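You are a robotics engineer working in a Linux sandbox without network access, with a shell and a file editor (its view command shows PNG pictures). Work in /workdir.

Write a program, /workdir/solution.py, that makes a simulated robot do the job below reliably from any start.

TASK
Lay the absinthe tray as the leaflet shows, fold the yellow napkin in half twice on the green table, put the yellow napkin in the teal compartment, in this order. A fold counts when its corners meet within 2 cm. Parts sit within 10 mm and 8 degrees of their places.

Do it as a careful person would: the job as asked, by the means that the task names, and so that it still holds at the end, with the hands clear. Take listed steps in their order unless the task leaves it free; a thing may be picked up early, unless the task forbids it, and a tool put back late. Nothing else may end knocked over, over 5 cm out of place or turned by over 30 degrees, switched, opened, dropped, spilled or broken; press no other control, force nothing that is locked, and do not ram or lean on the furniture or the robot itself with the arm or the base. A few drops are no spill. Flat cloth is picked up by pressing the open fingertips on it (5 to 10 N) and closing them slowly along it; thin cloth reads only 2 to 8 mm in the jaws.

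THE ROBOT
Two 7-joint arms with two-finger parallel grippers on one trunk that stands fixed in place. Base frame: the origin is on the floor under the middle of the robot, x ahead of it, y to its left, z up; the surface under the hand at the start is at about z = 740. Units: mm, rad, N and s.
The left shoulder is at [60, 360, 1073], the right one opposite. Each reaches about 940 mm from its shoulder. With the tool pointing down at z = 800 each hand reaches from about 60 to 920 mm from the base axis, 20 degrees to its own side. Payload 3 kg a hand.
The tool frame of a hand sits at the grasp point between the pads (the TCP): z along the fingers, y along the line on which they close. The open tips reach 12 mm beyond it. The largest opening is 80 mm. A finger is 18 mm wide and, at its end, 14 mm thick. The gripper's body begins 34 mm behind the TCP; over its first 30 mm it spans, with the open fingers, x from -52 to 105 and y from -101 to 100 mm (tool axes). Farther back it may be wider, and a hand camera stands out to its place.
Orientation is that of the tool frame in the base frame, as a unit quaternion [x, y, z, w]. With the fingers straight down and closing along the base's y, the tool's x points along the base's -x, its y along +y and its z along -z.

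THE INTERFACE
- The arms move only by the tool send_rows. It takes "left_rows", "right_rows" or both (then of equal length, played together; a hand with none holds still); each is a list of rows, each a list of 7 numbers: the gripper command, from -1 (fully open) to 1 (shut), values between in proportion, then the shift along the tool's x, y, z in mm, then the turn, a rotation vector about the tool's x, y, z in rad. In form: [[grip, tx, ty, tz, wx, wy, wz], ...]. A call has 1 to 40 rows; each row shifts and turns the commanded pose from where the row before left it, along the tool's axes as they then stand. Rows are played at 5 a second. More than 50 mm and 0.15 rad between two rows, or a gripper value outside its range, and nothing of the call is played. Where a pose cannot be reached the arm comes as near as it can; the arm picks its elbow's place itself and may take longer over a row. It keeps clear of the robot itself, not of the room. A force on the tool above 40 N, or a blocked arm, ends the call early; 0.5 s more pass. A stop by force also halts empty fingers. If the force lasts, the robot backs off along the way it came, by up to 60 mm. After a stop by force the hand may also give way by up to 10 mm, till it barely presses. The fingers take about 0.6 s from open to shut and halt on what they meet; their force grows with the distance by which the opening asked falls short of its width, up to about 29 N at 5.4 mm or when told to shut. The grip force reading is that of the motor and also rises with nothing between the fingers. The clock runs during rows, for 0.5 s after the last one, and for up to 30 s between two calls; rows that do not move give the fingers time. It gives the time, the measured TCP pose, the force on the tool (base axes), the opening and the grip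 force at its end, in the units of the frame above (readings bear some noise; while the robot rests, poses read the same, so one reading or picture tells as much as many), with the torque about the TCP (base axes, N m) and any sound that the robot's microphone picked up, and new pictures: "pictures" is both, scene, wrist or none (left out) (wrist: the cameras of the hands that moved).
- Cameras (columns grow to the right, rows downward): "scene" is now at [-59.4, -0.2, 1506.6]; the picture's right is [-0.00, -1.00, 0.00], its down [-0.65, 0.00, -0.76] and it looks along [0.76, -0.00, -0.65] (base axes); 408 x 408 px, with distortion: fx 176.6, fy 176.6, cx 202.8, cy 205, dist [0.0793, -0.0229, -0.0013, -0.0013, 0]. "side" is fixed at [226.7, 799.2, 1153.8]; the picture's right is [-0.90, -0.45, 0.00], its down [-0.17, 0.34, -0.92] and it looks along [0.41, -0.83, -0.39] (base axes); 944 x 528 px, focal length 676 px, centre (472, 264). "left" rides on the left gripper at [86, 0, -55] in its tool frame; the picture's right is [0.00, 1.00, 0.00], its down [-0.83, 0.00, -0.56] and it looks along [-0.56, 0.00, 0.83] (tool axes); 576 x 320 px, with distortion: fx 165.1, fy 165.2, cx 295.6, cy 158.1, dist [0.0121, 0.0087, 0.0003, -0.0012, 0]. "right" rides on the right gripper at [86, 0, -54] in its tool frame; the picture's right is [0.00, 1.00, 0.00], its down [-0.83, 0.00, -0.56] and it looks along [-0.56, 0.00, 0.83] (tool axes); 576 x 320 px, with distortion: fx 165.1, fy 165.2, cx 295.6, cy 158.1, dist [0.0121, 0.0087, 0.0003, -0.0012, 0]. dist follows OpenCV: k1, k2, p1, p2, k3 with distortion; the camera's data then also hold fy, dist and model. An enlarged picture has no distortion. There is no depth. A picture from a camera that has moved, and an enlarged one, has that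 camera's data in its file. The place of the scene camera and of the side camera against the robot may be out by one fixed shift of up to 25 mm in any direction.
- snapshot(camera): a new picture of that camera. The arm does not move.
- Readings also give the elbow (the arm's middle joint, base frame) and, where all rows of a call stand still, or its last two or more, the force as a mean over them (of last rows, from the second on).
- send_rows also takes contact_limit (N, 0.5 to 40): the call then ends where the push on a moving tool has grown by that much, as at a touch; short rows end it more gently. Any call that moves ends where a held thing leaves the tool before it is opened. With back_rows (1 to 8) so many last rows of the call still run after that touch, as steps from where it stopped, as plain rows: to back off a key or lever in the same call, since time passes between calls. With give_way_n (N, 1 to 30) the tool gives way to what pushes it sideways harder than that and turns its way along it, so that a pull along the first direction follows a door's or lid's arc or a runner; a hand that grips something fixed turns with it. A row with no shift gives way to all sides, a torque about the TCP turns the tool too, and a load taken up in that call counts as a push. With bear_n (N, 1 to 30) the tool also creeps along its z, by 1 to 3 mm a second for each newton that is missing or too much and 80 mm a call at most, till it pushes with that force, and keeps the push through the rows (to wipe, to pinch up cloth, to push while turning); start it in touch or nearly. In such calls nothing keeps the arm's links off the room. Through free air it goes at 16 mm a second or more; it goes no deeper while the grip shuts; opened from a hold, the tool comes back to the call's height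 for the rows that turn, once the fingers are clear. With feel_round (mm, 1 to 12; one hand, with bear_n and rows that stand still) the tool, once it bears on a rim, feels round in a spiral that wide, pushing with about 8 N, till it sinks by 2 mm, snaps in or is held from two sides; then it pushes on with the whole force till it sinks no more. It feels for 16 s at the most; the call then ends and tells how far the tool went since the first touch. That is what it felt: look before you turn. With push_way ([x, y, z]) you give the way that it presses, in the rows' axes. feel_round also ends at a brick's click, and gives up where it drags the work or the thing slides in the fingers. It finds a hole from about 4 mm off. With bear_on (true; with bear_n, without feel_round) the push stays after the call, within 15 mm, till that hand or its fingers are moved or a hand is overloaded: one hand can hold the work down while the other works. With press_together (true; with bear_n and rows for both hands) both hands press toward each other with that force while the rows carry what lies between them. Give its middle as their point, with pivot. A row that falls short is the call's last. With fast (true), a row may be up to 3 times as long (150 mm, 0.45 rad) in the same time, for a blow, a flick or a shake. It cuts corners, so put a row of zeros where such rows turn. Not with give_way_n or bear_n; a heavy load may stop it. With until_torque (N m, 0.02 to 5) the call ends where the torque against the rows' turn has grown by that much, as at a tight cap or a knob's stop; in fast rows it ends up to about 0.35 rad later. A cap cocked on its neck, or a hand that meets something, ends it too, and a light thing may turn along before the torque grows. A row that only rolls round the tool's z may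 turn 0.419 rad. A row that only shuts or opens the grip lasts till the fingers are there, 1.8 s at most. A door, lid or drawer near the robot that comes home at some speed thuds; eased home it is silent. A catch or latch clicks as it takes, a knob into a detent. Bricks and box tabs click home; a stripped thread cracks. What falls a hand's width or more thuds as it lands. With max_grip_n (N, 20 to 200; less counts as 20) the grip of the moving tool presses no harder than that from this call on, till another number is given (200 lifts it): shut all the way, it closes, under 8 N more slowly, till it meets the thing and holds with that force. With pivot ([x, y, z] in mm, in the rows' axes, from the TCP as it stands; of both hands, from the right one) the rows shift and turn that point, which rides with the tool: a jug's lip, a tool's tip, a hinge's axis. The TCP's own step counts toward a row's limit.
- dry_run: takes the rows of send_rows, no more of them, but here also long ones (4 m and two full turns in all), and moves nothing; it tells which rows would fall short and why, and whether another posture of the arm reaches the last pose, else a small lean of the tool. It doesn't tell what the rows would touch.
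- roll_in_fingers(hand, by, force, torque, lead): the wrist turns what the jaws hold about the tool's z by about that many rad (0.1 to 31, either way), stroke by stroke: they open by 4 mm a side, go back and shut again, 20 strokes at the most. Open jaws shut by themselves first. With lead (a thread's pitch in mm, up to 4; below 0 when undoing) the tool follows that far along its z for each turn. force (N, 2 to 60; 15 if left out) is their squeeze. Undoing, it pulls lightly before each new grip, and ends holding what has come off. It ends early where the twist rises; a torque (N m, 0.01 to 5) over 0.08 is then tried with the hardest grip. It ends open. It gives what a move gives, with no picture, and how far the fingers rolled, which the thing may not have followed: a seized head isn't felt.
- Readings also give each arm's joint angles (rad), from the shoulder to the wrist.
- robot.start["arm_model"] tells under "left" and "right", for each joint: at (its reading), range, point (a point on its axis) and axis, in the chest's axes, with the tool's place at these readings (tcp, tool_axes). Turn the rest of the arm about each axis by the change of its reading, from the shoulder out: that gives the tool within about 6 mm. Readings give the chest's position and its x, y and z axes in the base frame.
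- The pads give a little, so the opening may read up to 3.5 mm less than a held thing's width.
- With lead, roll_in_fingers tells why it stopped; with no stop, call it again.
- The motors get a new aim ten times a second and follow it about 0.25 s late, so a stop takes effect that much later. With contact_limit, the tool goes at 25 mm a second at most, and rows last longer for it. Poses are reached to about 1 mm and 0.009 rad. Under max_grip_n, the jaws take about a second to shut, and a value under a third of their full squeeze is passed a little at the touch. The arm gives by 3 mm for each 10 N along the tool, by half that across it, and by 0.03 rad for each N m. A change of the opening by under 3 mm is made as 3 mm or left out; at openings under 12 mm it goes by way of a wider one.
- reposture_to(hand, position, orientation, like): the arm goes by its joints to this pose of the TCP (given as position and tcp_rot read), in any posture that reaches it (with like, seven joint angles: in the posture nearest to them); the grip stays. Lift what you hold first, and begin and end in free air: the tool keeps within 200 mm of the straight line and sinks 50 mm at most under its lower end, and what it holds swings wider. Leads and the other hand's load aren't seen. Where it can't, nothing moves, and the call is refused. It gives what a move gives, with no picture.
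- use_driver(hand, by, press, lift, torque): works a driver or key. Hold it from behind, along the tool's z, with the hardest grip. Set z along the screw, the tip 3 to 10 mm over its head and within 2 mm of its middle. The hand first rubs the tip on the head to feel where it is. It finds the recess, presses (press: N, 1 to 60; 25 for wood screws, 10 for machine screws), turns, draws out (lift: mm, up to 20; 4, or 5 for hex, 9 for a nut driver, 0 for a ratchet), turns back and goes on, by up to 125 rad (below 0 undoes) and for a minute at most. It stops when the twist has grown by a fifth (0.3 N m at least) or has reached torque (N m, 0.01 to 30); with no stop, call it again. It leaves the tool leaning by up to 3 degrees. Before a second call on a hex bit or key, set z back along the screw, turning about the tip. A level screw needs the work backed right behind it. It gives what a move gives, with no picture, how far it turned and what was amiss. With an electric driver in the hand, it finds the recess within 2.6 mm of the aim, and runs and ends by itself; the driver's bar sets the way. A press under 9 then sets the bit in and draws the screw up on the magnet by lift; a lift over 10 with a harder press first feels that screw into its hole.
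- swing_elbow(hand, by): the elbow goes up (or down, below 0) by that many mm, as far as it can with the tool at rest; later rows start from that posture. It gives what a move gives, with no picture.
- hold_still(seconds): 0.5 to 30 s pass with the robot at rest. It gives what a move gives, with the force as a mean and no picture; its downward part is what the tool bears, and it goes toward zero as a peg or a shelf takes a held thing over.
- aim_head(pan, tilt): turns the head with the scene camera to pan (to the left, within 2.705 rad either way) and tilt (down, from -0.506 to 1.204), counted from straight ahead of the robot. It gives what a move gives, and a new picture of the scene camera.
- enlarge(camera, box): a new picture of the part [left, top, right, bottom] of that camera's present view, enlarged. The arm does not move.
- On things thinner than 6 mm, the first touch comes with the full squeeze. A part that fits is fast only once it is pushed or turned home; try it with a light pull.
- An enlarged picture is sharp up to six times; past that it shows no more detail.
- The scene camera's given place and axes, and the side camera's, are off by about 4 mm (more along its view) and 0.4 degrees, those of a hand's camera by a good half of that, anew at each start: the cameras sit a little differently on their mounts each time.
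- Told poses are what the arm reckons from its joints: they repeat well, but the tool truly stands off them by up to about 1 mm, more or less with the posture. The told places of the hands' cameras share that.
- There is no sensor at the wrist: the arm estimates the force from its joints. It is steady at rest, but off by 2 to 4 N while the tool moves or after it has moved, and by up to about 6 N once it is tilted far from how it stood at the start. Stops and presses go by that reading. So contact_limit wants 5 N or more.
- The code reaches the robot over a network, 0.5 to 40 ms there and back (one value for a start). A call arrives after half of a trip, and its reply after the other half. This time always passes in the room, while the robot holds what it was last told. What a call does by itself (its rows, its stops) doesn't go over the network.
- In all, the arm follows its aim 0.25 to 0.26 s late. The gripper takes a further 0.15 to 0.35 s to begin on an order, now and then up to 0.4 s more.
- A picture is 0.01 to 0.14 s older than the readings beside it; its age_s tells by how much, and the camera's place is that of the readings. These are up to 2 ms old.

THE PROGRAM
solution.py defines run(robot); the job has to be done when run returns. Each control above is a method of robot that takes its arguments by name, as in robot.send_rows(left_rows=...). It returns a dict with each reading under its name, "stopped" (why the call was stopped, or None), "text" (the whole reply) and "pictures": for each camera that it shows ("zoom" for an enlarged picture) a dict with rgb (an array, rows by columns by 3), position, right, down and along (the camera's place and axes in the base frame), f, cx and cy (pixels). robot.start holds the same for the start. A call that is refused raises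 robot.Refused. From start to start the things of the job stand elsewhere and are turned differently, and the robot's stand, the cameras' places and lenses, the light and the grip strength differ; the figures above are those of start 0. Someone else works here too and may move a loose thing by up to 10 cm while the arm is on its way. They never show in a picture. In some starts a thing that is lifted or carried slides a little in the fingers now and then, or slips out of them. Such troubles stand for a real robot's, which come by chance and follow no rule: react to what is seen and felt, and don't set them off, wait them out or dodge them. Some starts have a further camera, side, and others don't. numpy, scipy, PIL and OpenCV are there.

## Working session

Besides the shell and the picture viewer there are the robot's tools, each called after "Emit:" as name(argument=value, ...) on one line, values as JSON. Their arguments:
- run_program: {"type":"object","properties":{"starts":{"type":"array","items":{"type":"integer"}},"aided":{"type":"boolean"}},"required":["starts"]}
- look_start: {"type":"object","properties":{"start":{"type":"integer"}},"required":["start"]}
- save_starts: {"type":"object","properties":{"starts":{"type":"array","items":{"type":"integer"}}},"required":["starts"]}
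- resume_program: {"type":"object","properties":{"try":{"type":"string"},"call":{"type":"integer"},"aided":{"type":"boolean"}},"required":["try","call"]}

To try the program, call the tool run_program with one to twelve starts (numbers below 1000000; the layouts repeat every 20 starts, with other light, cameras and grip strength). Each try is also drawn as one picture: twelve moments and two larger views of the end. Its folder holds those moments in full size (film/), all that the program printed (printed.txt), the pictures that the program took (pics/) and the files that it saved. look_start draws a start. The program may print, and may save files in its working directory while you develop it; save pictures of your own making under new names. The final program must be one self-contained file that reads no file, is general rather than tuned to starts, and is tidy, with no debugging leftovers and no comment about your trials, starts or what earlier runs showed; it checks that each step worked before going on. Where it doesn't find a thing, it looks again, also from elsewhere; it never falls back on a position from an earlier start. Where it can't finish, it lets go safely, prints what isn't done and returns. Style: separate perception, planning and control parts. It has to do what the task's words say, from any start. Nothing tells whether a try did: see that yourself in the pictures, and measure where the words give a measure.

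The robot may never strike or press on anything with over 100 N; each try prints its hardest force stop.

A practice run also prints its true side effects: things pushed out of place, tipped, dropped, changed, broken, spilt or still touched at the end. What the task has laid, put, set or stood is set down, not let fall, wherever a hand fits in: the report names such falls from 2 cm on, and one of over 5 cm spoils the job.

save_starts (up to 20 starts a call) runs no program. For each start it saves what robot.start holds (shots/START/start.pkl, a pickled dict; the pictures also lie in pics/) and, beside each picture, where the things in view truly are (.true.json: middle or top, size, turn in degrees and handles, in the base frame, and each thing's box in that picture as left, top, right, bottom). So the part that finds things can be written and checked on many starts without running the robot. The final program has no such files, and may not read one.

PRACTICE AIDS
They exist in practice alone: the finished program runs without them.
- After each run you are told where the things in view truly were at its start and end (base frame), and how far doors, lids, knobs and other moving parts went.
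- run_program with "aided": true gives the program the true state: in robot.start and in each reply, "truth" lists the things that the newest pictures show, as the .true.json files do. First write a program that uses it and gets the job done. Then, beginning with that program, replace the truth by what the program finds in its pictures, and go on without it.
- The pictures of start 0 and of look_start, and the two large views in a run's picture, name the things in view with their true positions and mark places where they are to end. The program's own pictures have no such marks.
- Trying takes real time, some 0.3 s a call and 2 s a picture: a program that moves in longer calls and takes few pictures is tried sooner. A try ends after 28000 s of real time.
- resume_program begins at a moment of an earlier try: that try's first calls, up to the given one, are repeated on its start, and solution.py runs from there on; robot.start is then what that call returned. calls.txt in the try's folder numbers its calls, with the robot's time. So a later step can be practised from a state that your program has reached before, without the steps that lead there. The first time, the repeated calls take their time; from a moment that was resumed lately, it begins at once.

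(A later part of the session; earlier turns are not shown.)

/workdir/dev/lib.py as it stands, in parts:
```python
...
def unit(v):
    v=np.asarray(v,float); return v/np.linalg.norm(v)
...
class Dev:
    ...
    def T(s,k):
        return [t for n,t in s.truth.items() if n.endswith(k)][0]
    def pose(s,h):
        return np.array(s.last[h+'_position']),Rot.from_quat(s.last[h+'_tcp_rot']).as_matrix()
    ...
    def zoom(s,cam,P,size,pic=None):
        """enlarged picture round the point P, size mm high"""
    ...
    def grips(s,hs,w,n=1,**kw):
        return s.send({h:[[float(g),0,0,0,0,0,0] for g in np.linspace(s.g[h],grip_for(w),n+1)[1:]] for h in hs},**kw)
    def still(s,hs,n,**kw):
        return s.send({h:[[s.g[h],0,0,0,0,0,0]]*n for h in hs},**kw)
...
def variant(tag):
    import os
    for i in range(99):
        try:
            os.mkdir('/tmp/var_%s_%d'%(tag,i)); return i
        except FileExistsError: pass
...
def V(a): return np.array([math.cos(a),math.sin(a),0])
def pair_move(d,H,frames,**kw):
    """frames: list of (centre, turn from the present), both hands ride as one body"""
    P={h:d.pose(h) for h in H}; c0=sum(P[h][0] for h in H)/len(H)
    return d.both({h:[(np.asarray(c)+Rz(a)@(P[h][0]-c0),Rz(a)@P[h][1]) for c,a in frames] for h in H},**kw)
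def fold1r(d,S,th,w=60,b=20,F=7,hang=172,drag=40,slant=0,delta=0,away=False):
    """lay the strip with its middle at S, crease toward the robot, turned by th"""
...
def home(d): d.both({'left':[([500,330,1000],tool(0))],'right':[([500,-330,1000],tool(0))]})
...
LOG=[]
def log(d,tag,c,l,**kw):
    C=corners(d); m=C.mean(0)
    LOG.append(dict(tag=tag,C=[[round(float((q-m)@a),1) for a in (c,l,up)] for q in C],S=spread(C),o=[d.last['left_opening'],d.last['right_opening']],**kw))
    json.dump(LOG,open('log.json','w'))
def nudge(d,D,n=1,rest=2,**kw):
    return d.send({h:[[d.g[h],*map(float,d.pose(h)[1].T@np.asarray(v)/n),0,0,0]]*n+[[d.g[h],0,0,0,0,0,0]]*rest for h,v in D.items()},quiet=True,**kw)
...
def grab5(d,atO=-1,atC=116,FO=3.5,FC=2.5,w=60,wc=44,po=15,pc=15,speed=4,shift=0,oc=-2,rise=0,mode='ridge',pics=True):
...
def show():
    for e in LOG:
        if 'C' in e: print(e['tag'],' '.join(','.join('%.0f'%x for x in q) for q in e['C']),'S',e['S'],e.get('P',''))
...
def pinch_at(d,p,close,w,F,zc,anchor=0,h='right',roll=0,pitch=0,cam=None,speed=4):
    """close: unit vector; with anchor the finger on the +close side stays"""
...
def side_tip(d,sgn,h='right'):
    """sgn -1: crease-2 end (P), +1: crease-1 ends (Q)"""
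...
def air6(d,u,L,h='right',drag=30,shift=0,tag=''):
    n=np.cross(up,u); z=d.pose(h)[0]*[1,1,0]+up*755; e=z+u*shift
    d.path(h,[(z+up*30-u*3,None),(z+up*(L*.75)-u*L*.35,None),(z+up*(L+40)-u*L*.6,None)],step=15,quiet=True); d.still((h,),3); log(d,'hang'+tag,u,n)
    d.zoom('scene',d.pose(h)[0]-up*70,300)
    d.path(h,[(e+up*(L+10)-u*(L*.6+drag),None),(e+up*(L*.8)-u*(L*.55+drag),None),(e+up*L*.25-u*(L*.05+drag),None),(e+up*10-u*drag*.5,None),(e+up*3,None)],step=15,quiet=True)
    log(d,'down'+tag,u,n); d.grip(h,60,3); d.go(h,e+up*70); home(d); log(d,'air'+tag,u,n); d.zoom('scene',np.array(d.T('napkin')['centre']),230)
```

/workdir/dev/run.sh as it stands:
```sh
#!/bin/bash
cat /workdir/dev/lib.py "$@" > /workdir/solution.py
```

Emit:
resume_program(try="032_start4", call=39, aided=true)

```text
start 4: the program ran to its end; ended at 117 s after 26 calls; force stops 0; side effects: none; picture: runs/046_start4/film.png
truly, at the start (base frame, mm): walnut serving tray middle [656.0, -367.0, 751.0], turned -104.0 degrees; corked water carafe middle [804.0, 340.0, 794.0], turned -155.0 degrees; green-rimmed saucer middle [481.0, 226.0, 749.0], turned 16.0 degrees; absinthe glass middle [694.0, 286.0, 803.0], turned -21.0 degrees; slotted spoon middle [551.0, 387.0, 760.0], turned 178.0 degrees; sugar cube middle [593.0, 309.0, 748.0], turned 170.0 degrees; yellow napkin middle [616.0, 4.0, 740.0], its own corners [[453.0, 154.0, 741.0], [466.0, -148.0, 741.0], [770.0, -140.0, 741.0], [756.0, 162.0, 741.0]], 100% lying open; green table top [770.0, 0.0, 740.0], turned -90.0 degrees; teal compartment top [592.0, -351.0, 746.0], turned -104.0 degrees; spoon rest middle [570.0, 386.0, 749.0], turned -92.0 degrees; leaflet middle [883.0, 65.0, 873.0], turned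 -88.0 degrees
truly, at the end (base frame, mm): walnut serving tray middle [656.0, -367.0, 751.0], turned -104.0 degrees; corked water carafe middle [804.0, 340.0, 794.0], turned -155.0 degrees; green-rimmed saucer middle [481.0, 226.0, 749.0], turned 16.0 degrees; absinthe glass middle [694.0, 286.0, 803.0], turned -21.0 degrees; slotted spoon middle [551.0, 387.0, 760.0], turned 178.0 degrees; sugar cube middle [593.0, 309.0, 748.0], turned 170.0 degrees; yellow napkin middle [624.0, 36.0, 747.0], its own corners [[525.0, 37.0, 741.0], [523.0, 13.0, 741.0], [531.0, 17.0, 741.0], [538.0, 17.0, 741.0]], 27% lying open; green table top [770.0, 0.0, 740.0], turned -90.0 degrees; teal compartment top [592.0, -351.0, 746.0], turned -104.0 degrees; spoon rest middle [570.0, 386.0, 749.0], turned -92.0 degrees
start 13,-2,-0 -4,4,1 -4,-0,-0 -5,-2,-0 S 18.5 
clamp 11,-2,-2 -7,7,2 -2,0,0 -2,-6,-0 S 20.5 ((752.0, 2.4), 3.6)
hang 4,-8,-10 8,4,-0 -5,4,2 -7,-0,8 S 22.7 
down 18,0,-0 -7,8,2 -5,-0,-0 -7,-8,-0 S 26.6 
air 16,3,0 -7,7,0 -4,-1,0 -5,-8,0 S 24.1
```

Emit:
resume_program(try="032_start4", call=39, aided=true)

```text
start 4: the program ran to its end; ended at 124 s after 27 calls; force stops 1, the hardest at 40 N; side effects: none; picture: runs/047_start4/film.png
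truly, at the start (base frame, mm): walnut serving tray middle [656.0, -367.0, 751.0], turned -104.0 degrees; corked water carafe middle [804.0, 340.0, 794.0], turned -155.0 degrees; green-rimmed saucer middle [481.0, 226.0, 749.0], turned 16.0 degrees; absinthe glass middle [694.0, 286.0, 803.0], turned -21.0 degrees; slotted spoon middle [551.0, 387.0, 760.0], turned 178.0 degrees; sugar cube middle [593.0, 309.0, 748.0], turned 170.0 degrees; yellow napkin middle [616.0, 4.0, 740.0], its own corners [[453.0, 154.0, 741.0], [466.0, -148.0, 741.0], [770.0, -140.0, 741.0], [756.0, 162.0, 741.0]], 100% lying open; green table top [770.0, 0.0, 740.0], turned -90.0 degrees; teal compartment top [592.0, -351.0, 746.0], turned -104.0 degrees; spoon rest middle [570.0, 386.0, 749.0], turned -92.0 degrees; leaflet middle [883.0, 65.0, 873.0], turned -88.0 degrees
truly, at the end (base frame, mm): walnut serving tray middle [656.0, -367.0, 751.0], turned -104.0 degrees; corked water carafe middle [804.0, 340.0, 794.0], turned -155.0 degrees; green-rimmed saucer middle [481.0, 226.0, 749.0], turned 16.0 degrees; absinthe glass middle [694.0, 286.0, 803.0], turned -21.0 degrees; slotted spoon middle [551.0, 387.0, 760.0], turned 178.0 degrees; sugar cube middle [593.0, 309.0, 748.0], turned 170.0 degrees; yellow napkin middle [628.0, 59.0, 753.0], its own corners [[566.0, 66.0, 741.0], [574.0, 3.0, 740.0], [593.0, 23.0, 741.0], [583.0, 36.0, 741.0]], 29% lying open; green table top [770.0, 0.0, 740.0], turned -90.0 degrees; teal compartment top [592.0, -351.0, 746.0], turned -104.0 degrees; spoon rest middle [570.0, 386.0, 749.0], turned -92.0 degrees
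start -13,2,-0 4,-4,1 4,0,-0 5,2,-0 S 18.5 
clamp -18,-2,0 10,-0,0 6,1,0 2,1,0 S 27.5 ((752.1, 2.9), 2.2)
hang -17,-14,-72 8,11,77 -0,11,66 9,-8,-72 S 153.2 
down -34,-10,0 28,-7,-1 9,13,0 -4,4,0 S 62.7 
air -35,-9,0 28,-8,-1 10,13,0 -4,4,0 S 63.5
```

```bash
cd /workdir; SL=-9,-8,-7,-4,-1 ASP=0.7 python3 dev/mont.py 046,047 5 360
```

```text
(1800, 502)
```

View /tmp/m.png

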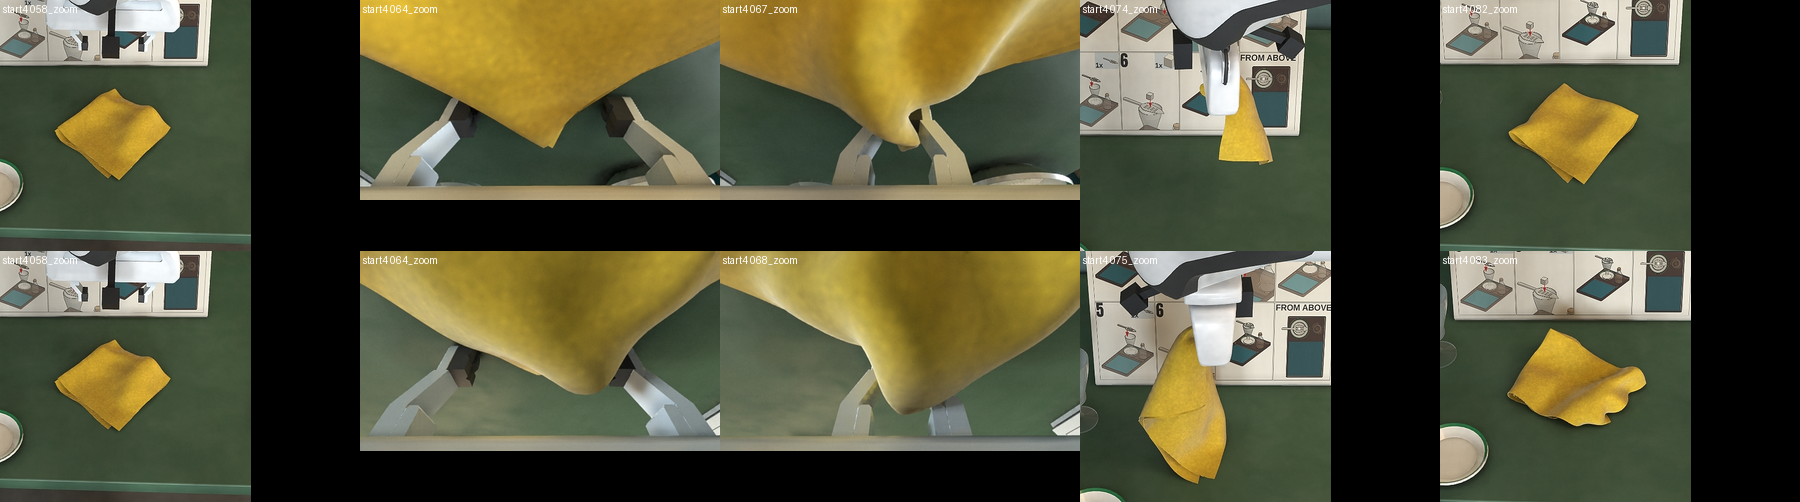

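```bash
cd /workdir; cat > dev/e32.py <<'E'
def run(robot):
    d=Dev(robot); H=('left','right'); d.g={h:1 for h in H}
    l=d.pose('right')[0]-d.pose('left')[0]; l[2]=0; l=unit(l); c=np.cross(up,l)
    m=sum(d.pose(h)[0] for h in H)/2+c*115; m[2]=755.5
    def mv(*pts,step=15): pair_move(d,H,[(m+c*x+l*y+up*z,0) for x,y,z in pts],step=step,quiet=True)
    def lift(y=0): mv((0,0,100),(-60,y,185),(-115,y,185),step=25); d.still(H,2)
    log(d,'hang',c,l)
    mv((-115,0,140),(-105,0,130),(-10,0,55),(50,0,8),(95,0,8)); log(d,'D',c,l)
    for y in (-20,-40,-70,-40,-10,30):
        mv((95,y,8)); log(d,'y%d'%y,c,l)
    for y0 in (40,80,-40):
        lift(y0); mv((-115,y0,140),(-105,y0,130),(-10,y0/2,55),(50,y0/5,8),(95,0,8)); log(d,'from%d'%y0,c,l)
    lift(50); mv((-115,50,140),(-95,50,122),(-75,0,110),(-10,0,55),(50,0,8),(95,0,8)); log(d,'skim',c,l)
    show()
E
dev/run.sh dev/e32.py
```

```text
(no output)
```

Emit:
resume_program(try="032_start4", call=34, aided=true)

```text
start 4: the program ran to its end; ended at 122 s after 32 calls; force stops 0; side effects: wj linen is still touched; picture: runs/048_start4/film.png
truly, at the start (base frame, mm): walnut serving tray middle [656.0, -367.0, 751.0], turned -104.0 degrees; corked water carafe middle [804.0, 340.0, 794.0], turned -155.0 degrees; green-rimmed saucer middle [481.0, 226.0, 749.0], turned 16.0 degrees; absinthe glass middle [694.0, 286.0, 803.0], turned -21.0 degrees; slotted spoon middle [551.0, 387.0, 760.0], turned 178.0 degrees; sugar cube middle [593.0, 309.0, 748.0], turned 170.0 degrees; yellow napkin middle [616.0, 4.0, 740.0], its own corners [[453.0, 154.0, 741.0], [466.0, -148.0, 741.0], [770.0, -140.0, 741.0], [756.0, 162.0, 741.0]], 100% lying open; green table top [770.0, 0.0, 740.0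], turned -90.0 degrees; teal compartment top [592.0, -351.0, 746.0], turned -104.0 degrees; spoon rest middle [570.0, 386.0, 749.0], turned -92.0 degrees; leaflet middle [883.0, 65.0, 873.0], turned -88.0 degrees
truly, at the end (base frame, mm): walnut serving tray middle [656.0, -367.0, 751.0], turned -104.0 degrees; corked water carafe middle [804.0, 340.0, 794.0], turned -155.0 degrees; green-rimmed saucer middle [481.0, 226.0, 749.0], turned 16.0 degrees; absinthe glass middle [694.0, 286.0, 803.0], turned -21.0 degrees; slotted spoon middle [551.0, 387.0, 760.0], turned 178.0 degrees; sugar cube middle [593.0, 309.0, 748.0], turned 170.0 degrees; yellow napkin middle [608.0, 31.0, 746.0], its own corners [[514.0, 25.0, 741.0], [508.0, 20.0, 744.0], [511.0, 19.0, 743.0], [508.0, 25.0, 742.0]], 25% lying open; green table top [770.0, 0.0, 740.0], turned -90.0 degrees; teal compartment top [592.0, -351.0, 746.0], turned -104.0 degrees; leaflet middle [883.0, 65.0, 873.0], turned -88.0 degrees; spoon rest middle [570.0, 386.0, 749.0], turned -92.0 degrees
hang 5,-6,-1 -9,2,1 -2,7,0 6,-3,-1 S 16.4 
D 6,-8,-1 -5,2,1 -2,4,0 1,1,-1 S 15.1 
y-20 6,-7,-1 -5,2,1 -2,4,0 1,1,-1 S 14.1 
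y-40 6,-6,-1 -5,2,1 -2,4,0 1,1,-1 S 14.3 
y-70 6,-6,-1 -5,2,1 -2,4,0 1,1,-1 S 14.3 
y-40 6,-6,-1 -5,2,1 -2,3,0 1,1,-1 S 13.3 
y-10 6,-6,-1 -5,2,1 -2,3,0 1,1,-1 S 13.3 
y30 6,-7,-1 -5,2,1 -2,4,0 1,1,-1 S 14.2 
from40 7,-6,-1 -4,1,1 -3,4,0 -0,2,-1 S 14.1 
from80 6,5,-1 -3,-4,1 -3,1,0 0,-2,0 S 13.2 
from-40 4,-1,-2 -3,2,2 -1,4,0 1,-4,-0 S 8.2 
skim 5,1,-2 -3,-0,2 -2,3,0 0,-4,-0 S 8.4
```

```bash
cd /workdir; cat >> dev/lib.py <<'E'
def lay6(d,ho,hc,c,l,ys,hang=True):
    H=('left','right'); m=sum(d.pose(h)[0] for h in H)/2; m[2]=755.5
    def mv(*pts,step=15): pair_move(d,H,[(m+c*x+l*y+up*z,0) for x,y,z in pts],step=step,quiet=True)
    for k,y0 in enumerate(ys):
        if k==0:
            mv((-57,0,175),(-115,0,180)); d.still(H,2)
            nudge(d,{ho:-l*12,hc:l*12},12,rest=0,contact_limit=5); mv((-115,y0*.5,180))
        else: mv((0,0,100),(-60,y0*.5,185),(-115,y0*.5,185),step=25)
        d.still(H,2)
        if hang: log(d,'hang%d'%k,c,l)
        mv((-115,y0*.5,140),(-105,y0*.5,130),(-10,0,55),(50,-y0*.3,8),(95,-y0*.5,8)); log(d,'lay%d_%d'%(k,y0),c,l)
    m=sum(d.pose(h)[0] for h in H)/2
    d.grips(H,30,2); pair_move(d,H,[(m+up*60,0)],quiet=True); home(d); log(d,'free',c,l); d.zoom('scene',m-c*75-up*12,230)
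    return c,l
def relog(c,l,u,tags):
    """turn logged offsets from the (u,n) frame to the (c,l) frame"""
    n=np.cross(up,u)
    for e in LOG:
        if e['tag'] in tags and not e.get('t'): e['t']=1; e['C']=[[round(float((u*q[0]+n*q[1])@a),1) for a in (c,l)]+[q[2]] for q in e['C']]
    json.dump(LOG,open('log.json','w'))
E
cat > dev/e33.py <<'E'
def run(robot):
    d=Dev(robot); d.zoom('scene',[650,-150,740],700); H=('left','right')
    v=variant('e33'); P=dict(rise=25,wc=46,FC=3,atC=128,atO=3,FO=7,oc=-1)
    front=d.T('table')['top'][0]-350
    fold1r(d,[front+165,0],math.radians(-45),away=True); home(d)
    log(d,'f1',V(math.pi/4),V(-math.pi/4),P=v)
    c,l=lay6(d,*grab5(d,pics=False,**P),[[80,0,0],[110,0,0],[60,60,60]][v%3])
    tip,g=side_tip(d,-1); n=np.cross(up,g); dist=[24,30][v%2]
    P=pinch_at(d,tip-g*dist,n,80,3,753,cam=-g)
    log(d,'clamp',g,n,P=P); air6(d,g,205-dist); relog(c,l,g,('clamp','hang','down','air'))
E
dev/run.sh dev/e33.py
```

```text
(no output)
```

Emit:
run_program(starts=[4,24,44,64,84,104,19,39,59,79,99,119], aided=true)

```text
start 4: the program ran to its end; ended at 151 s after 76 calls; force stops 0; side effects: none; picture: runs/049_start4/film.png
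truly, at the start (base frame, mm): walnut serving tray middle [656.0, -367.0, 751.0], turned -104.0 degrees; corked water carafe middle [804.0, 340.0, 794.0], turned -155.0 degrees; green-rimmed saucer middle [481.0, 226.0, 749.0], turned 16.0 degrees; absinthe glass middle [694.0, 286.0, 803.0], turned -21.0 degrees; slotted spoon middle [551.0, 387.0, 760.0], turned 178.0 degrees; sugar cube middle [593.0, 309.0, 748.0], turned 170.0 degrees; yellow napkin middle [616.0, 4.0, 740.0], its own corners [[453.0, 154.0, 741.0], [466.0, -148.0, 741.0], [770.0, -140.0, 741.0], [756.0, 162.0, 741.0]], 100% lying open; green table top [770.0, 0.0, 740.0], turned -90.0 degrees; teal compartment top [592.0, -351.0, 746.0], turned -104.0 degrees; spoon rest middle [570.0, 386.0, 749.0], turned -92.0 degrees; leaflet middle [883.0, 65.0, 873.0], turned -88.0 degrees
truly, at the end (base frame, mm): walnut serving tray middle [656.0, -367.0, 751.0], turned -104.0 degrees; corked water carafe middle [804.0, 340.0, 794.0], turned -155.0 degrees; green-rimmed saucer middle [481.0, 226.0, 749.0], turned 16.0 degrees; absinthe glass middle [694.0, 286.0, 803.0], turned -21.0 degrees; slotted spoon middle [551.0, 387.0, 760.0], turned 178.0 degrees; sugar cube middle [593.0, 309.0, 748.0], turned 170.0 degrees; yellow napkin middle [627.0, 38.0, 748.0], its own corners [[526.0, 42.0, 741.0], [534.0, 10.0, 743.0], [538.0, 13.0, 742.0], [539.0, 23.0, 741.0]], 27% lying open; green table top [770.0, 0.0, 740.0], turned -90.0 degrees; teal compartment top [592.0, -351.0, 746.0], turned -104.0 degrees; spoon rest middle [570.0, 386.0, 749.0], turned -92.0 degrees

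start 24: the program ran to its end; ended at 141 s after 76 calls; force stops 1, the hardest at 40 N; side effects: none; picture: runs/049_start24/film.png
truly, at the start (base frame, mm): walnut serving tray middle [656.0, -367.0, 751.0], turned -104.0 degrees; corked water carafe middle [804.0, 340.0, 794.0], turned -155.0 degrees; green-rimmed saucer middle [481.0, 226.0, 749.0], turned 16.0 degrees; absinthe glass middle [694.0, 286.0, 803.0], turned -21.0 degrees; slotted spoon middle [551.0, 387.0, 760.0], turned 178.0 degrees; sugar cube middle [593.0, 308.0, 748.0], turned 170.0 degrees; yellow napkin middle [616.0, 4.0, 740.0], its own corners [[453.0, 154.0, 741.0], [466.0, -148.0, 741.0], [770.0, -141.0, 741.0], [756.0, 162.0, 741.0]], 100% lying open; green table top [770.0, 0.0, 740.0], turned -90.0 degrees; teal compartment top [591.0, -351.0, 746.0], turned -104.0 degrees; spoon rest middle [570.0, 386.0, 749.0], turned -92.0 degrees; leaflet middle [883.0, 65.0, 873.0], turned -88.0 degrees
truly, at the end (base frame, mm): walnut serving tray middle [656.0, -367.0, 751.0], turned -104.0 degrees; corked water carafe middle [804.0, 340.0, 794.0], turned -155.0 degrees; green-rimmed saucer middle [481.0, 226.0, 749.0], turned 16.0 degrees; absinthe glass middle [694.0, 286.0, 803.0], turned -21.0 degrees; slotted spoon middle [551.0, 387.0, 760.0], turned 178.0 degrees; sugar cube middle [593.0, 308.0, 748.0], turned 170.0 degrees; yellow napkin middle [608.0, 68.0, 757.0], its own corners [[561.0, 72.0, 741.0], [534.0, 46.0, 741.0], [552.0, 64.0, 742.0], [560.0, 54.0, 740.0]], 23% lying open; green table top [770.0, 0.0, 740.0], turned -90.0 degrees; teal compartment top [591.0, -351.0, 746.0], turned -104.0 degrees; spoon rest middle [570.0, 386.0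, 749.0], turned -92.0 degrees

start 44: the program ran to its end; ended at 144 s after 75 calls; force stops 0; side effects: none; picture: runs/049_start44/film.png
truly, at the start (base frame, mm): walnut serving tray middle [656.0, -367.0, 751.0], turned -104.0 degrees; corked water carafe middle [804.0, 340.0, 794.0], turned -155.0 degrees; green-rimmed saucer middle [481.0, 226.0, 749.0], turned 16.0 degrees; absinthe glass middle [694.0, 286.0, 803.0], turned -21.0 degrees; slotted spoon middle [551.0, 387.0, 760.0], turned 178.0 degrees; sugar cube middle [593.0, 308.0, 748.0], turned 170.0 degrees; yellow napkin middle [616.0, 4.0, 740.0], its own corners [[453.0, 154.0, 741.0], [466.0, -148.0, 741.0], [770.0, -141.0, 741.0], [756.0, 162.0, 741.0]], 100% lying open; green table top [770.0, 0.0, 740.0], turned -90.0 degrees; teal compartment top [591.0, -351.0, 746.0], turned -104.0 degrees; spoon rest middle [570.0, 386.0, 749.0], turned -92.0 degrees
truly, at the end (base frame, mm): walnut serving tray middle [656.0, -367.0, 751.0], turned -104.0 degrees; corked water carafe middle [804.0, 340.0, 794.0], turned -155.0 degrees; green-rimmed saucer middle [481.0, 226.0, 749.0], turned 16.0 degrees; absinthe glass middle [694.0, 286.0, 803.0], turned -21.0 degrees; slotted spoon middle [551.0, 387.0, 760.0], turned 178.0 degrees; sugar cube middle [593.0, 308.0, 748.0], turned 170.0 degrees; yellow napkin middle [614.0, 39.0, 750.0], its own corners [[527.0, 32.0, 741.0], [514.0, 23.0, 742.0], [513.0, 22.0, 741.0], [529.0, 22.0, 741.0]], 25% lying open; green table top [770.0, 0.0, 740.0], turned -90.0 degrees; teal compartment top [591.0, -351.0, 746.0], turned -104.0 degrees; spoon rest middle [570.0, 386.0, 749.0], turned -92.0 degrees

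start 64: the program ran to its end; ended at 144 s after 75 calls; force stops 0; side effects: none; picture: runs/049_start64/film.png
truly, at the start (base frame, mm): walnut serving tray middle [656.0, -367.0, 751.0], turned -104.0 degrees; corked water carafe middle [804.0, 340.0, 794.0], turned -155.0 degrees; green-rimmed saucer middle [481.0, 226.0, 749.0], turned 16.0 degrees; absinthe glass middle [694.0, 286.0, 803.0], turned -21.0 degrees; slotted spoon middle [551.0, 387.0, 760.0], turned 178.0 degrees; sugar cube middle [593.0, 308.0, 748.0], turned 170.0 degrees; yellow napkin middle [616.0, 4.0, 740.0], its own corners [[453.0, 154.0, 741.0], [466.0, -148.0, 741.0], [770.0, -141.0, 741.0], [756.0, 162.0, 741.0]], 100% lying open; green table top [770.0, 0.0, 740.0], turned -90.0 degrees; teal compartment top [591.0, -351.0, 746.0], turned -104.0 degrees; spoon rest middle [570.0, 386.0, 749.0], turned -92.0 degrees; leaflet middle [883.0, 65.0, 873.0], turned -88.0 degrees
truly, at the end (base frame, mm): walnut serving tray middle [656.0, -367.0, 751.0], turned -104.0 degrees; corked water carafe middle [804.0, 340.0, 794.0], turned -155.0 degrees; green-rimmed saucer middle [481.0, 226.0, 749.0], turned 16.0 degrees; absinthe glass middle [694.0, 286.0, 803.0], turned -21.0 degrees; slotted spoon middle [551.0, 387.0, 760.0], turned 178.0 degrees; sugar cube middle [593.0, 308.0, 748.0], turned 170.0 degrees; yellow napkin middle [635.0, 41.0, 747.0], its own corners [[543.0, 16.0, 741.0], [540.0, 6.0, 743.0], [542.0, 13.0, 741.0], [551.0, 10.0, 741.0]], 27% lying open; green table top [770.0, 0.0, 740.0], turned -90.0 degrees; teal compartment top [591.0, -351.0, 746.0], turned -104.0 degrees; spoon rest middle [570.0, 386.0, 749.0], turned -92.0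 degrees

start 84: the program ran to its end; ended at 147 s after 77 calls; force stops 0; side effects: none; picture: runs/049_start84/film.png
truly, at the start (base frame, mm): walnut serving tray middle [656.0, -367.0, 751.0], turned -104.0 degrees; corked water carafe middle [804.0, 340.0, 794.0], turned -155.0 degrees; green-rimmed saucer middle [481.0, 226.0, 749.0], turned 16.0 degrees; absinthe glass middle [694.0, 286.0, 803.0], turned -21.0 degrees; slotted spoon middle [551.0, 387.0, 760.0], turned 178.0 degrees; sugar cube middle [593.0, 308.0, 748.0], turned 170.0 degrees; yellow napkin middle [616.0, 4.0, 740.0], its own corners [[453.0, 154.0, 741.0], [466.0, -148.0, 741.0], [770.0, -141.0, 741.0], [756.0, 162.0, 741.0]], 100% lying open; green table top [770.0, 0.0, 740.0], turned -90.0 degrees; teal compartment top [591.0, -351.0, 746.0], turned -104.0 degrees; spoon rest middle [570.0, 386.0, 749.0], turned -92.0 degrees; leaflet middle [883.0, 65.0, 873.0], turned -88.0 degrees
truly, at the end (base frame, mm): walnut serving tray middle [656.0, -367.0, 751.0], turned -104.0 degrees; corked water carafe middle [804.0, 340.0, 794.0], turned -155.0 degrees; green-rimmed saucer middle [481.0, 226.0, 749.0], turned 16.0 degrees; absinthe glass middle [694.0, 286.0, 803.0], turned -21.0 degrees; slotted spoon middle [551.0, 387.0, 760.0], turned 178.0 degrees; sugar cube middle [593.0, 308.0, 748.0], turned 170.0 degrees; yellow napkin middle [634.0, 39.0, 755.0], its own corners [[585.0, 95.0, 741.0], [529.0, 15.0, 741.0], [557.0, 44.0, 741.0], [610.0, 58.0, 741.0]], 24% lying open; green table top [770.0, 0.0, 740.0], turned -90.0 degrees; teal compartment top [591.0, -351.0, 746.0], turned -104.0 degrees; spoon rest middle [570.0, 386.0, 749.0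], turned -92.0 degrees
STOP stopped in row 13 (left hand): the held thing left the tool; the commanded pose is now the

start 104: the program ran to its end; ended at 141 s after 76 calls; force stops 1, the hardest at 40 N; side effects: none; picture: runs/049_start104/film.png
truly, at the start (base frame, mm): walnut serving tray middle [656.0, -367.0, 751.0], turned -104.0 degrees; corked water carafe middle [804.0, 340.0, 794.0], turned -155.0 degrees; green-rimmed saucer middle [481.0, 226.0, 749.0], turned 16.0 degrees; absinthe glass middle [694.0, 286.0, 803.0], turned -21.0 degrees; slotted spoon middle [551.0, 387.0, 760.0], turned 178.0 degrees; sugar cube middle [593.0, 308.0, 748.0], turned 170.0 degrees; yellow napkin middle [616.0, 4.0, 740.0], its own corners [[453.0, 154.0, 741.0], [466.0, -148.0, 741.0], [770.0, -141.0, 741.0], [756.0, 162.0, 741.0]], 100% lying open; green table top [770.0, 0.0, 740.0], turned -90.0 degrees; teal compartment top [591.0, -351.0, 746.0], turned -104.0 degrees; leaflet middle [883.0, 65.0, 873.0], turned -88.0 degrees; spoon rest middle [570.0, 386.0, 749.0], turned -92.0 degrees
truly, at the end (base frame, mm): walnut serving tray middle [656.0, -367.0, 751.0], turned -104.0 degrees; corked water carafe middle [804.0, 340.0, 794.0], turned -155.0 degrees; green-rimmed saucer middle [481.0, 226.0, 749.0], turned 16.0 degrees; absinthe glass middle [694.0, 286.0, 803.0], turned -21.0 degrees; slotted spoon middle [551.0, 387.0, 760.0], turned 178.0 degrees; sugar cube middle [593.0, 308.0, 748.0], turned 170.0 degrees; yellow napkin middle [609.0, 58.0, 752.0], its own corners [[547.0, 72.0, 741.0], [502.0, 44.0, 741.0], [532.0, 68.0, 741.0], [559.0, 48.0, 741.0]], 27% lying open; green table top [770.0, 0.0, 740.0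], turned -90.0 degrees; teal compartment top [591.0, -351.0, 746.0], turned -104.0 degrees; spoon rest middle [570.0, 386.0, 749.0], turned -92.0 degrees

start 19: the program ran to its end; ended at 142 s after 77 calls; force stops 1, the hardest at 40 N; side effects: none; picture: runs/049_start19/film.png
truly, at the start (base frame, mm): walnut serving tray middle [637.0, -381.0, 751.0], turned -22.0 degrees; corked water carafe middle [810.0, 212.0, 794.0], turned 175.0 degrees; green-rimmed saucer middle [526.0, 243.0, 749.0], turned -25.0 degrees; absinthe glass middle [634.0, 485.0, 803.0], turned 75.0 degrees; slotted spoon middle [543.0, 376.0, 760.0], turned 177.0 degrees; sugar cube middle [776.0, 412.0, 748.0], turned 60.0 degrees; yellow napkin middle [616.0, 4.0, 740.0], its own corners [[453.0, 154.0, 741.0], [466.0, -148.0, 741.0], [770.0, -141.0, 741.0], [756.0, 162.0, 741.0]], 100% lying open; green table top [770.0, 0.0, 740.0], turned -90.0 degrees; teal compartment top [612.0, -442.0, 746.0], turned -22.0 degrees; spoon rest middle [562.0, 375.0, 749.0], turned -93.0 degrees; leaflet middle [983.0, -56.0, 873.0], turned -81.0 degrees
truly, at the end (base frame, mm): walnut serving tray middle [637.0, -381.0, 751.0], turned -22.0 degrees; corked water carafe middle [810.0, 212.0, 794.0], turned 175.0 degrees; green-rimmed saucer middle [526.0, 243.0, 749.0], turned -25.0 degrees; absinthe glass middle [634.0, 485.0, 803.0], turned 75.0 degrees; slotted spoon middle [543.0, 376.0, 760.0], turned 177.0 degrees; sugar cube middle [776.0, 412.0, 748.0], turned 60.0 degrees; yellow napkin middle [622.0, 34.0, 749.0], its own corners [[556.0, 69.0, 741.0], [517.0, 26.0, 741.0], [553.0, 50.0, 741.0], [563.0, 44.0, 741.0]], 27% lying open; green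 table top [770.0, 0.0, 740.0], turned -90.0 degrees; teal compartment top [612.0, -442.0, 746.0], turned -22.0 degrees; spoon rest middle [562.0, 375.0, 749.0], turned -93.0 degrees

start 39: the program ran to its end; ended at 145 s after 75 calls; force stops 0; side effects: none; picture: runs/049_start39/film.png
truly, at the start (base frame, mm): walnut serving tray middle [637.0, -380.0, 751.0], turned -22.0 degrees; corked water carafe middle [810.0, 212.0, 794.0], turned 175.0 degrees; green-rimmed saucer middle [526.0, 243.0, 749.0], turned -25.0 degrees; absinthe glass middle [634.0, 485.0, 803.0], turned 75.0 degrees; slotted spoon middle [543.0, 376.0, 760.0], turned 177.0 degrees; sugar cube middle [776.0, 413.0, 748.0], turned 60.0 degrees; yellow napkin middle [616.0, 4.0, 740.0], its own corners [[453.0, 154.0, 741.0], [466.0, -148.0, 741.0], [770.0, -140.0, 741.0], [756.0, 162.0, 741.0]], 100% lying open; green table top [770.0, 0.0, 740.0], turned -90.0 degrees; teal compartment top [612.0, -442.0, 746.0], turned -22.0 degrees; spoon rest middle [562.0, 375.0, 749.0], turned -93.0 degrees; leaflet middle [983.0, -55.0, 873.0], turned -81.0 degrees
truly, at the end (base frame, mm): walnut serving tray middle [637.0, -380.0, 751.0], turned -22.0 degrees; corked water carafe middle [810.0, 212.0, 794.0], turned 175.0 degrees; green-rimmed saucer middle [526.0, 243.0, 749.0], turned -25.0 degrees; absinthe glass middle [634.0, 485.0, 803.0], turned 75.0 degrees; slotted spoon middle [543.0, 376.0, 760.0], turned 177.0 degrees; sugar cube middle [776.0, 413.0, 748.0], turned 60.0 degrees; yellow napkin middle [613.0, 58.0, 751.0], its own corners [[535.0, 44.0, 741.0], [515.0, 39.0, 763.0], [516.0, 45.0, 742.0], [542.0, 48.0, 742.0]], 26% lying open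; green table top [770.0, 0.0, 740.0], turned -90.0 degrees; teal compartment top [612.0, -442.0, 746.0], turned -22.0 degrees; spoon rest middle [562.0, 375.0, 749.0], turned -93.0 degrees

start 59: the program ran to its end; ended at 138 s after 75 calls; force stops 0; side effects: none; picture: runs/049_start59/film.png
truly, at the start (base frame, mm): walnut serving tray middle [637.0, -381.0, 751.0], turned -22.0 degrees; corked water carafe middle [810.0, 212.0, 794.0], turned 175.0 degrees; green-rimmed saucer middle [526.0, 243.0, 749.0], turned -25.0 degrees; absinthe glass middle [634.0, 485.0, 803.0], turned 75.0 degrees; slotted spoon middle [543.0, 376.0, 760.0], turned 177.0 degrees; sugar cube middle [776.0, 412.0, 748.0], turned 60.0 degrees; yellow napkin middle [616.0, 4.0, 740.0], its own corners [[453.0, 154.0, 741.0], [466.0, -148.0, 741.0], [770.0, -141.0, 741.0], [756.0, 162.0, 741.0]], 100% lying open; green table top [770.0, 0.0, 740.0], turned -90.0 degrees; teal compartment top [612.0, -442.0, 746.0], turned -22.0 degrees; spoon rest middle [562.0, 375.0, 749.0], turned -93.0 degrees
truly, at the end (base frame, mm): walnut serving tray middle [637.0, -381.0, 751.0], turned -22.0 degrees; corked water carafe middle [810.0, 212.0, 794.0], turned 175.0 degrees; green-rimmed saucer middle [526.0, 243.0, 749.0], turned -25.0 degrees; absinthe glass middle [634.0, 485.0, 803.0], turned 75.0 degrees; slotted spoon middle [543.0, 376.0, 760.0], turned 177.0 degrees; sugar cube middle [776.0, 412.0, 748.0], turned 60.0 degrees; yellow napkin middle [626.0, 48.0, 751.0], its own corners [[546.0, 81.0, 741.0], [530.0, 29.0, 741.0], [532.0, 31.0, 741.0], [582.0, 45.0, 746.0]], 27% lying open; green table top [770.0, 0.0, 740.0], turned -90.0 degrees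; teal compartment top [612.0, -442.0, 746.0], turned -22.0 degrees; spoon rest middle [562.0, 375.0, 749.0], turned -93.0 degrees

start 79: the program ran to its end; ended at 140 s after 76 calls; force stops 1, the hardest at 40 N; side effects: none; picture: runs/049_start79/film.png
truly, at the start (base frame, mm): walnut serving tray middle [637.0, -381.0, 751.0], turned -22.0 degrees; corked water carafe middle [810.0, 212.0, 794.0], turned 175.0 degrees; green-rimmed saucer middle [526.0, 243.0, 749.0], turned -25.0 degrees; absinthe glass middle [634.0, 485.0, 803.0], turned 75.0 degrees; slotted spoon middle [543.0, 376.0, 760.0], turned 177.0 degrees; sugar cube middle [776.0, 412.0, 748.0], turned 60.0 degrees; yellow napkin middle [616.0, 4.0, 740.0], its own corners [[453.0, 154.0, 741.0], [466.0, -148.0, 741.0], [770.0, -141.0, 741.0], [756.0, 162.0, 741.0]], 100% lying open; green table top [770.0, 0.0, 740.0], turned -90.0 degrees; teal compartment top [612.0, -442.0, 746.0], turned -22.0 degrees; spoon rest middle [562.0, 375.0, 749.0], turned -93.0 degrees
truly, at the end (base frame, mm): walnut serving tray middle [637.0, -381.0, 751.0], turned -22.0 degrees; corked water carafe middle [810.0, 212.0, 794.0], turned 175.0 degrees; green-rimmed saucer middle [526.0, 243.0, 749.0], turned -25.0 degrees; absinthe glass middle [634.0, 485.0, 803.0], turned 75.0 degrees; slotted spoon middle [543.0, 376.0, 760.0], turned 177.0 degrees; sugar cube middle [776.0, 412.0, 748.0], turned 60.0 degrees; yellow napkin middle [630.0, 41.0, 751.0], its own corners [[567.0, 69.0, 741.0], [538.0, 10.0, 743.0], [528.0, 23.0, 741.0], [543.0, 17.0, 741.0]], 25% lying open; green table top [770.0, 0.0, 740.0], turned -90.0 degrees; teal compartment top [612.0, -442.0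, 746.0], turned -22.0 degrees; spoon rest middle [562.0, 375.0, 749.0], turned -93.0 degrees

start 99: the program ran to its end; ended at 140 s after 75 calls; force stops 0; side effects: none; picture: runs/049_start99/film.png
truly, at the start (base frame, mm): walnut serving tray middle [637.0, -380.0, 751.0], turned -22.0 degrees; corked water carafe middle [810.0, 212.0, 794.0], turned 175.0 degrees; green-rimmed saucer middle [526.0, 243.0, 749.0], turned -25.0 degrees; absinthe glass middle [634.0, 485.0, 803.0], turned 75.0 degrees; slotted spoon middle [543.0, 376.0, 760.0], turned 177.0 degrees; sugar cube middle [776.0, 413.0, 748.0], turned 60.0 degrees; yellow napkin middle [616.0, 4.0, 740.0], its own corners [[453.0, 154.0, 741.0], [466.0, -148.0, 741.0], [770.0, -140.0, 741.0], [756.0, 162.0, 741.0]], 100% lying open; green table top [770.0, 0.0, 740.0], turned -90.0 degrees; teal compartment top [612.0, -442.0, 746.0], turned -22.0 degrees; spoon rest middle [562.0, 375.0, 749.0], turned -93.0 degrees
truly, at the end (base frame, mm): walnut serving tray middle [637.0, -380.0, 751.0], turned -22.0 degrees; corked water carafe middle [810.0, 212.0, 794.0], turned 175.0 degrees; green-rimmed saucer middle [526.0, 243.0, 749.0], turned -25.0 degrees; absinthe glass middle [634.0, 485.0, 803.0], turned 75.0 degrees; slotted spoon middle [543.0, 376.0, 760.0], turned 177.0 degrees; sugar cube middle [776.0, 413.0, 748.0], turned 60.0 degrees; yellow napkin middle [620.0, 33.0, 745.0], its own corners [[525.0, 37.0, 741.0], [543.0, 6.0, 743.0], [518.0, 26.0, 742.0], [525.0, 30.0, 741.0]], 27% lying open; green table top [770.0, 0.0, 740.0], turned -90.0 degrees; teal compartment top [612.0, -442.0, 746.0], turned -22.0 degrees; spoon rest middle [562.0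, 375.0, 749.0], turned -93.0 degrees

start 119: the program ran to its end; ended at 143 s after 76 calls; force stops 1, the hardest at 40 N; side effects: none; picture: runs/049_start119/film.png
truly, at the start (base frame, mm): walnut serving tray middle [637.0, -381.0, 751.0], turned -22.0 degrees; corked water carafe middle [810.0, 212.0, 794.0], turned 175.0 degrees; green-rimmed saucer middle [526.0, 243.0, 749.0], turned -25.0 degrees; absinthe glass middle [634.0, 485.0, 803.0], turned 75.0 degrees; slotted spoon middle [543.0, 376.0, 760.0], turned 177.0 degrees; sugar cube middle [776.0, 412.0, 748.0], turned 60.0 degrees; yellow napkin middle [616.0, 4.0, 740.0], its own corners [[453.0, 154.0, 741.0], [466.0, -148.0, 741.0], [770.0, -141.0, 741.0], [756.0, 162.0, 741.0]], 100% lying open; green table top [770.0, 0.0, 740.0], turned -90.0 degrees; teal compartment top [612.0, -442.0, 746.0], turned -22.0 degrees; spoon rest middle [562.0, 375.0, 749.0], turned -93.0 degrees
truly, at the end (base frame, mm): walnut serving tray middle [637.0, -381.0, 751.0], turned -22.0 degrees; corked water carafe middle [810.0, 212.0, 794.0], turned 175.0 degrees; green-rimmed saucer middle [526.0, 243.0, 749.0], turned -25.0 degrees; absinthe glass middle [634.0, 485.0, 803.0], turned 75.0 degrees; slotted spoon middle [543.0, 376.0, 760.0], turned 177.0 degrees; sugar cube middle [776.0, 412.0, 748.0], turned 60.0 degrees; yellow napkin middle [605.0, 57.0, 745.0], its own corners [[506.0, 57.0, 741.0], [504.0, 54.0, 742.0], [513.0, 37.0, 742.0], [515.0, 45.0, 742.0]], 26% lying open; green table top [770.0, 0.0, 740.0], turned -90.0 degrees; teal compartment top [612.0, -442.0, 746.0], turned -22.0 degrees; spoon rest middle [562.0, 375.0, 749.0], turned -93.0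 degrees
```

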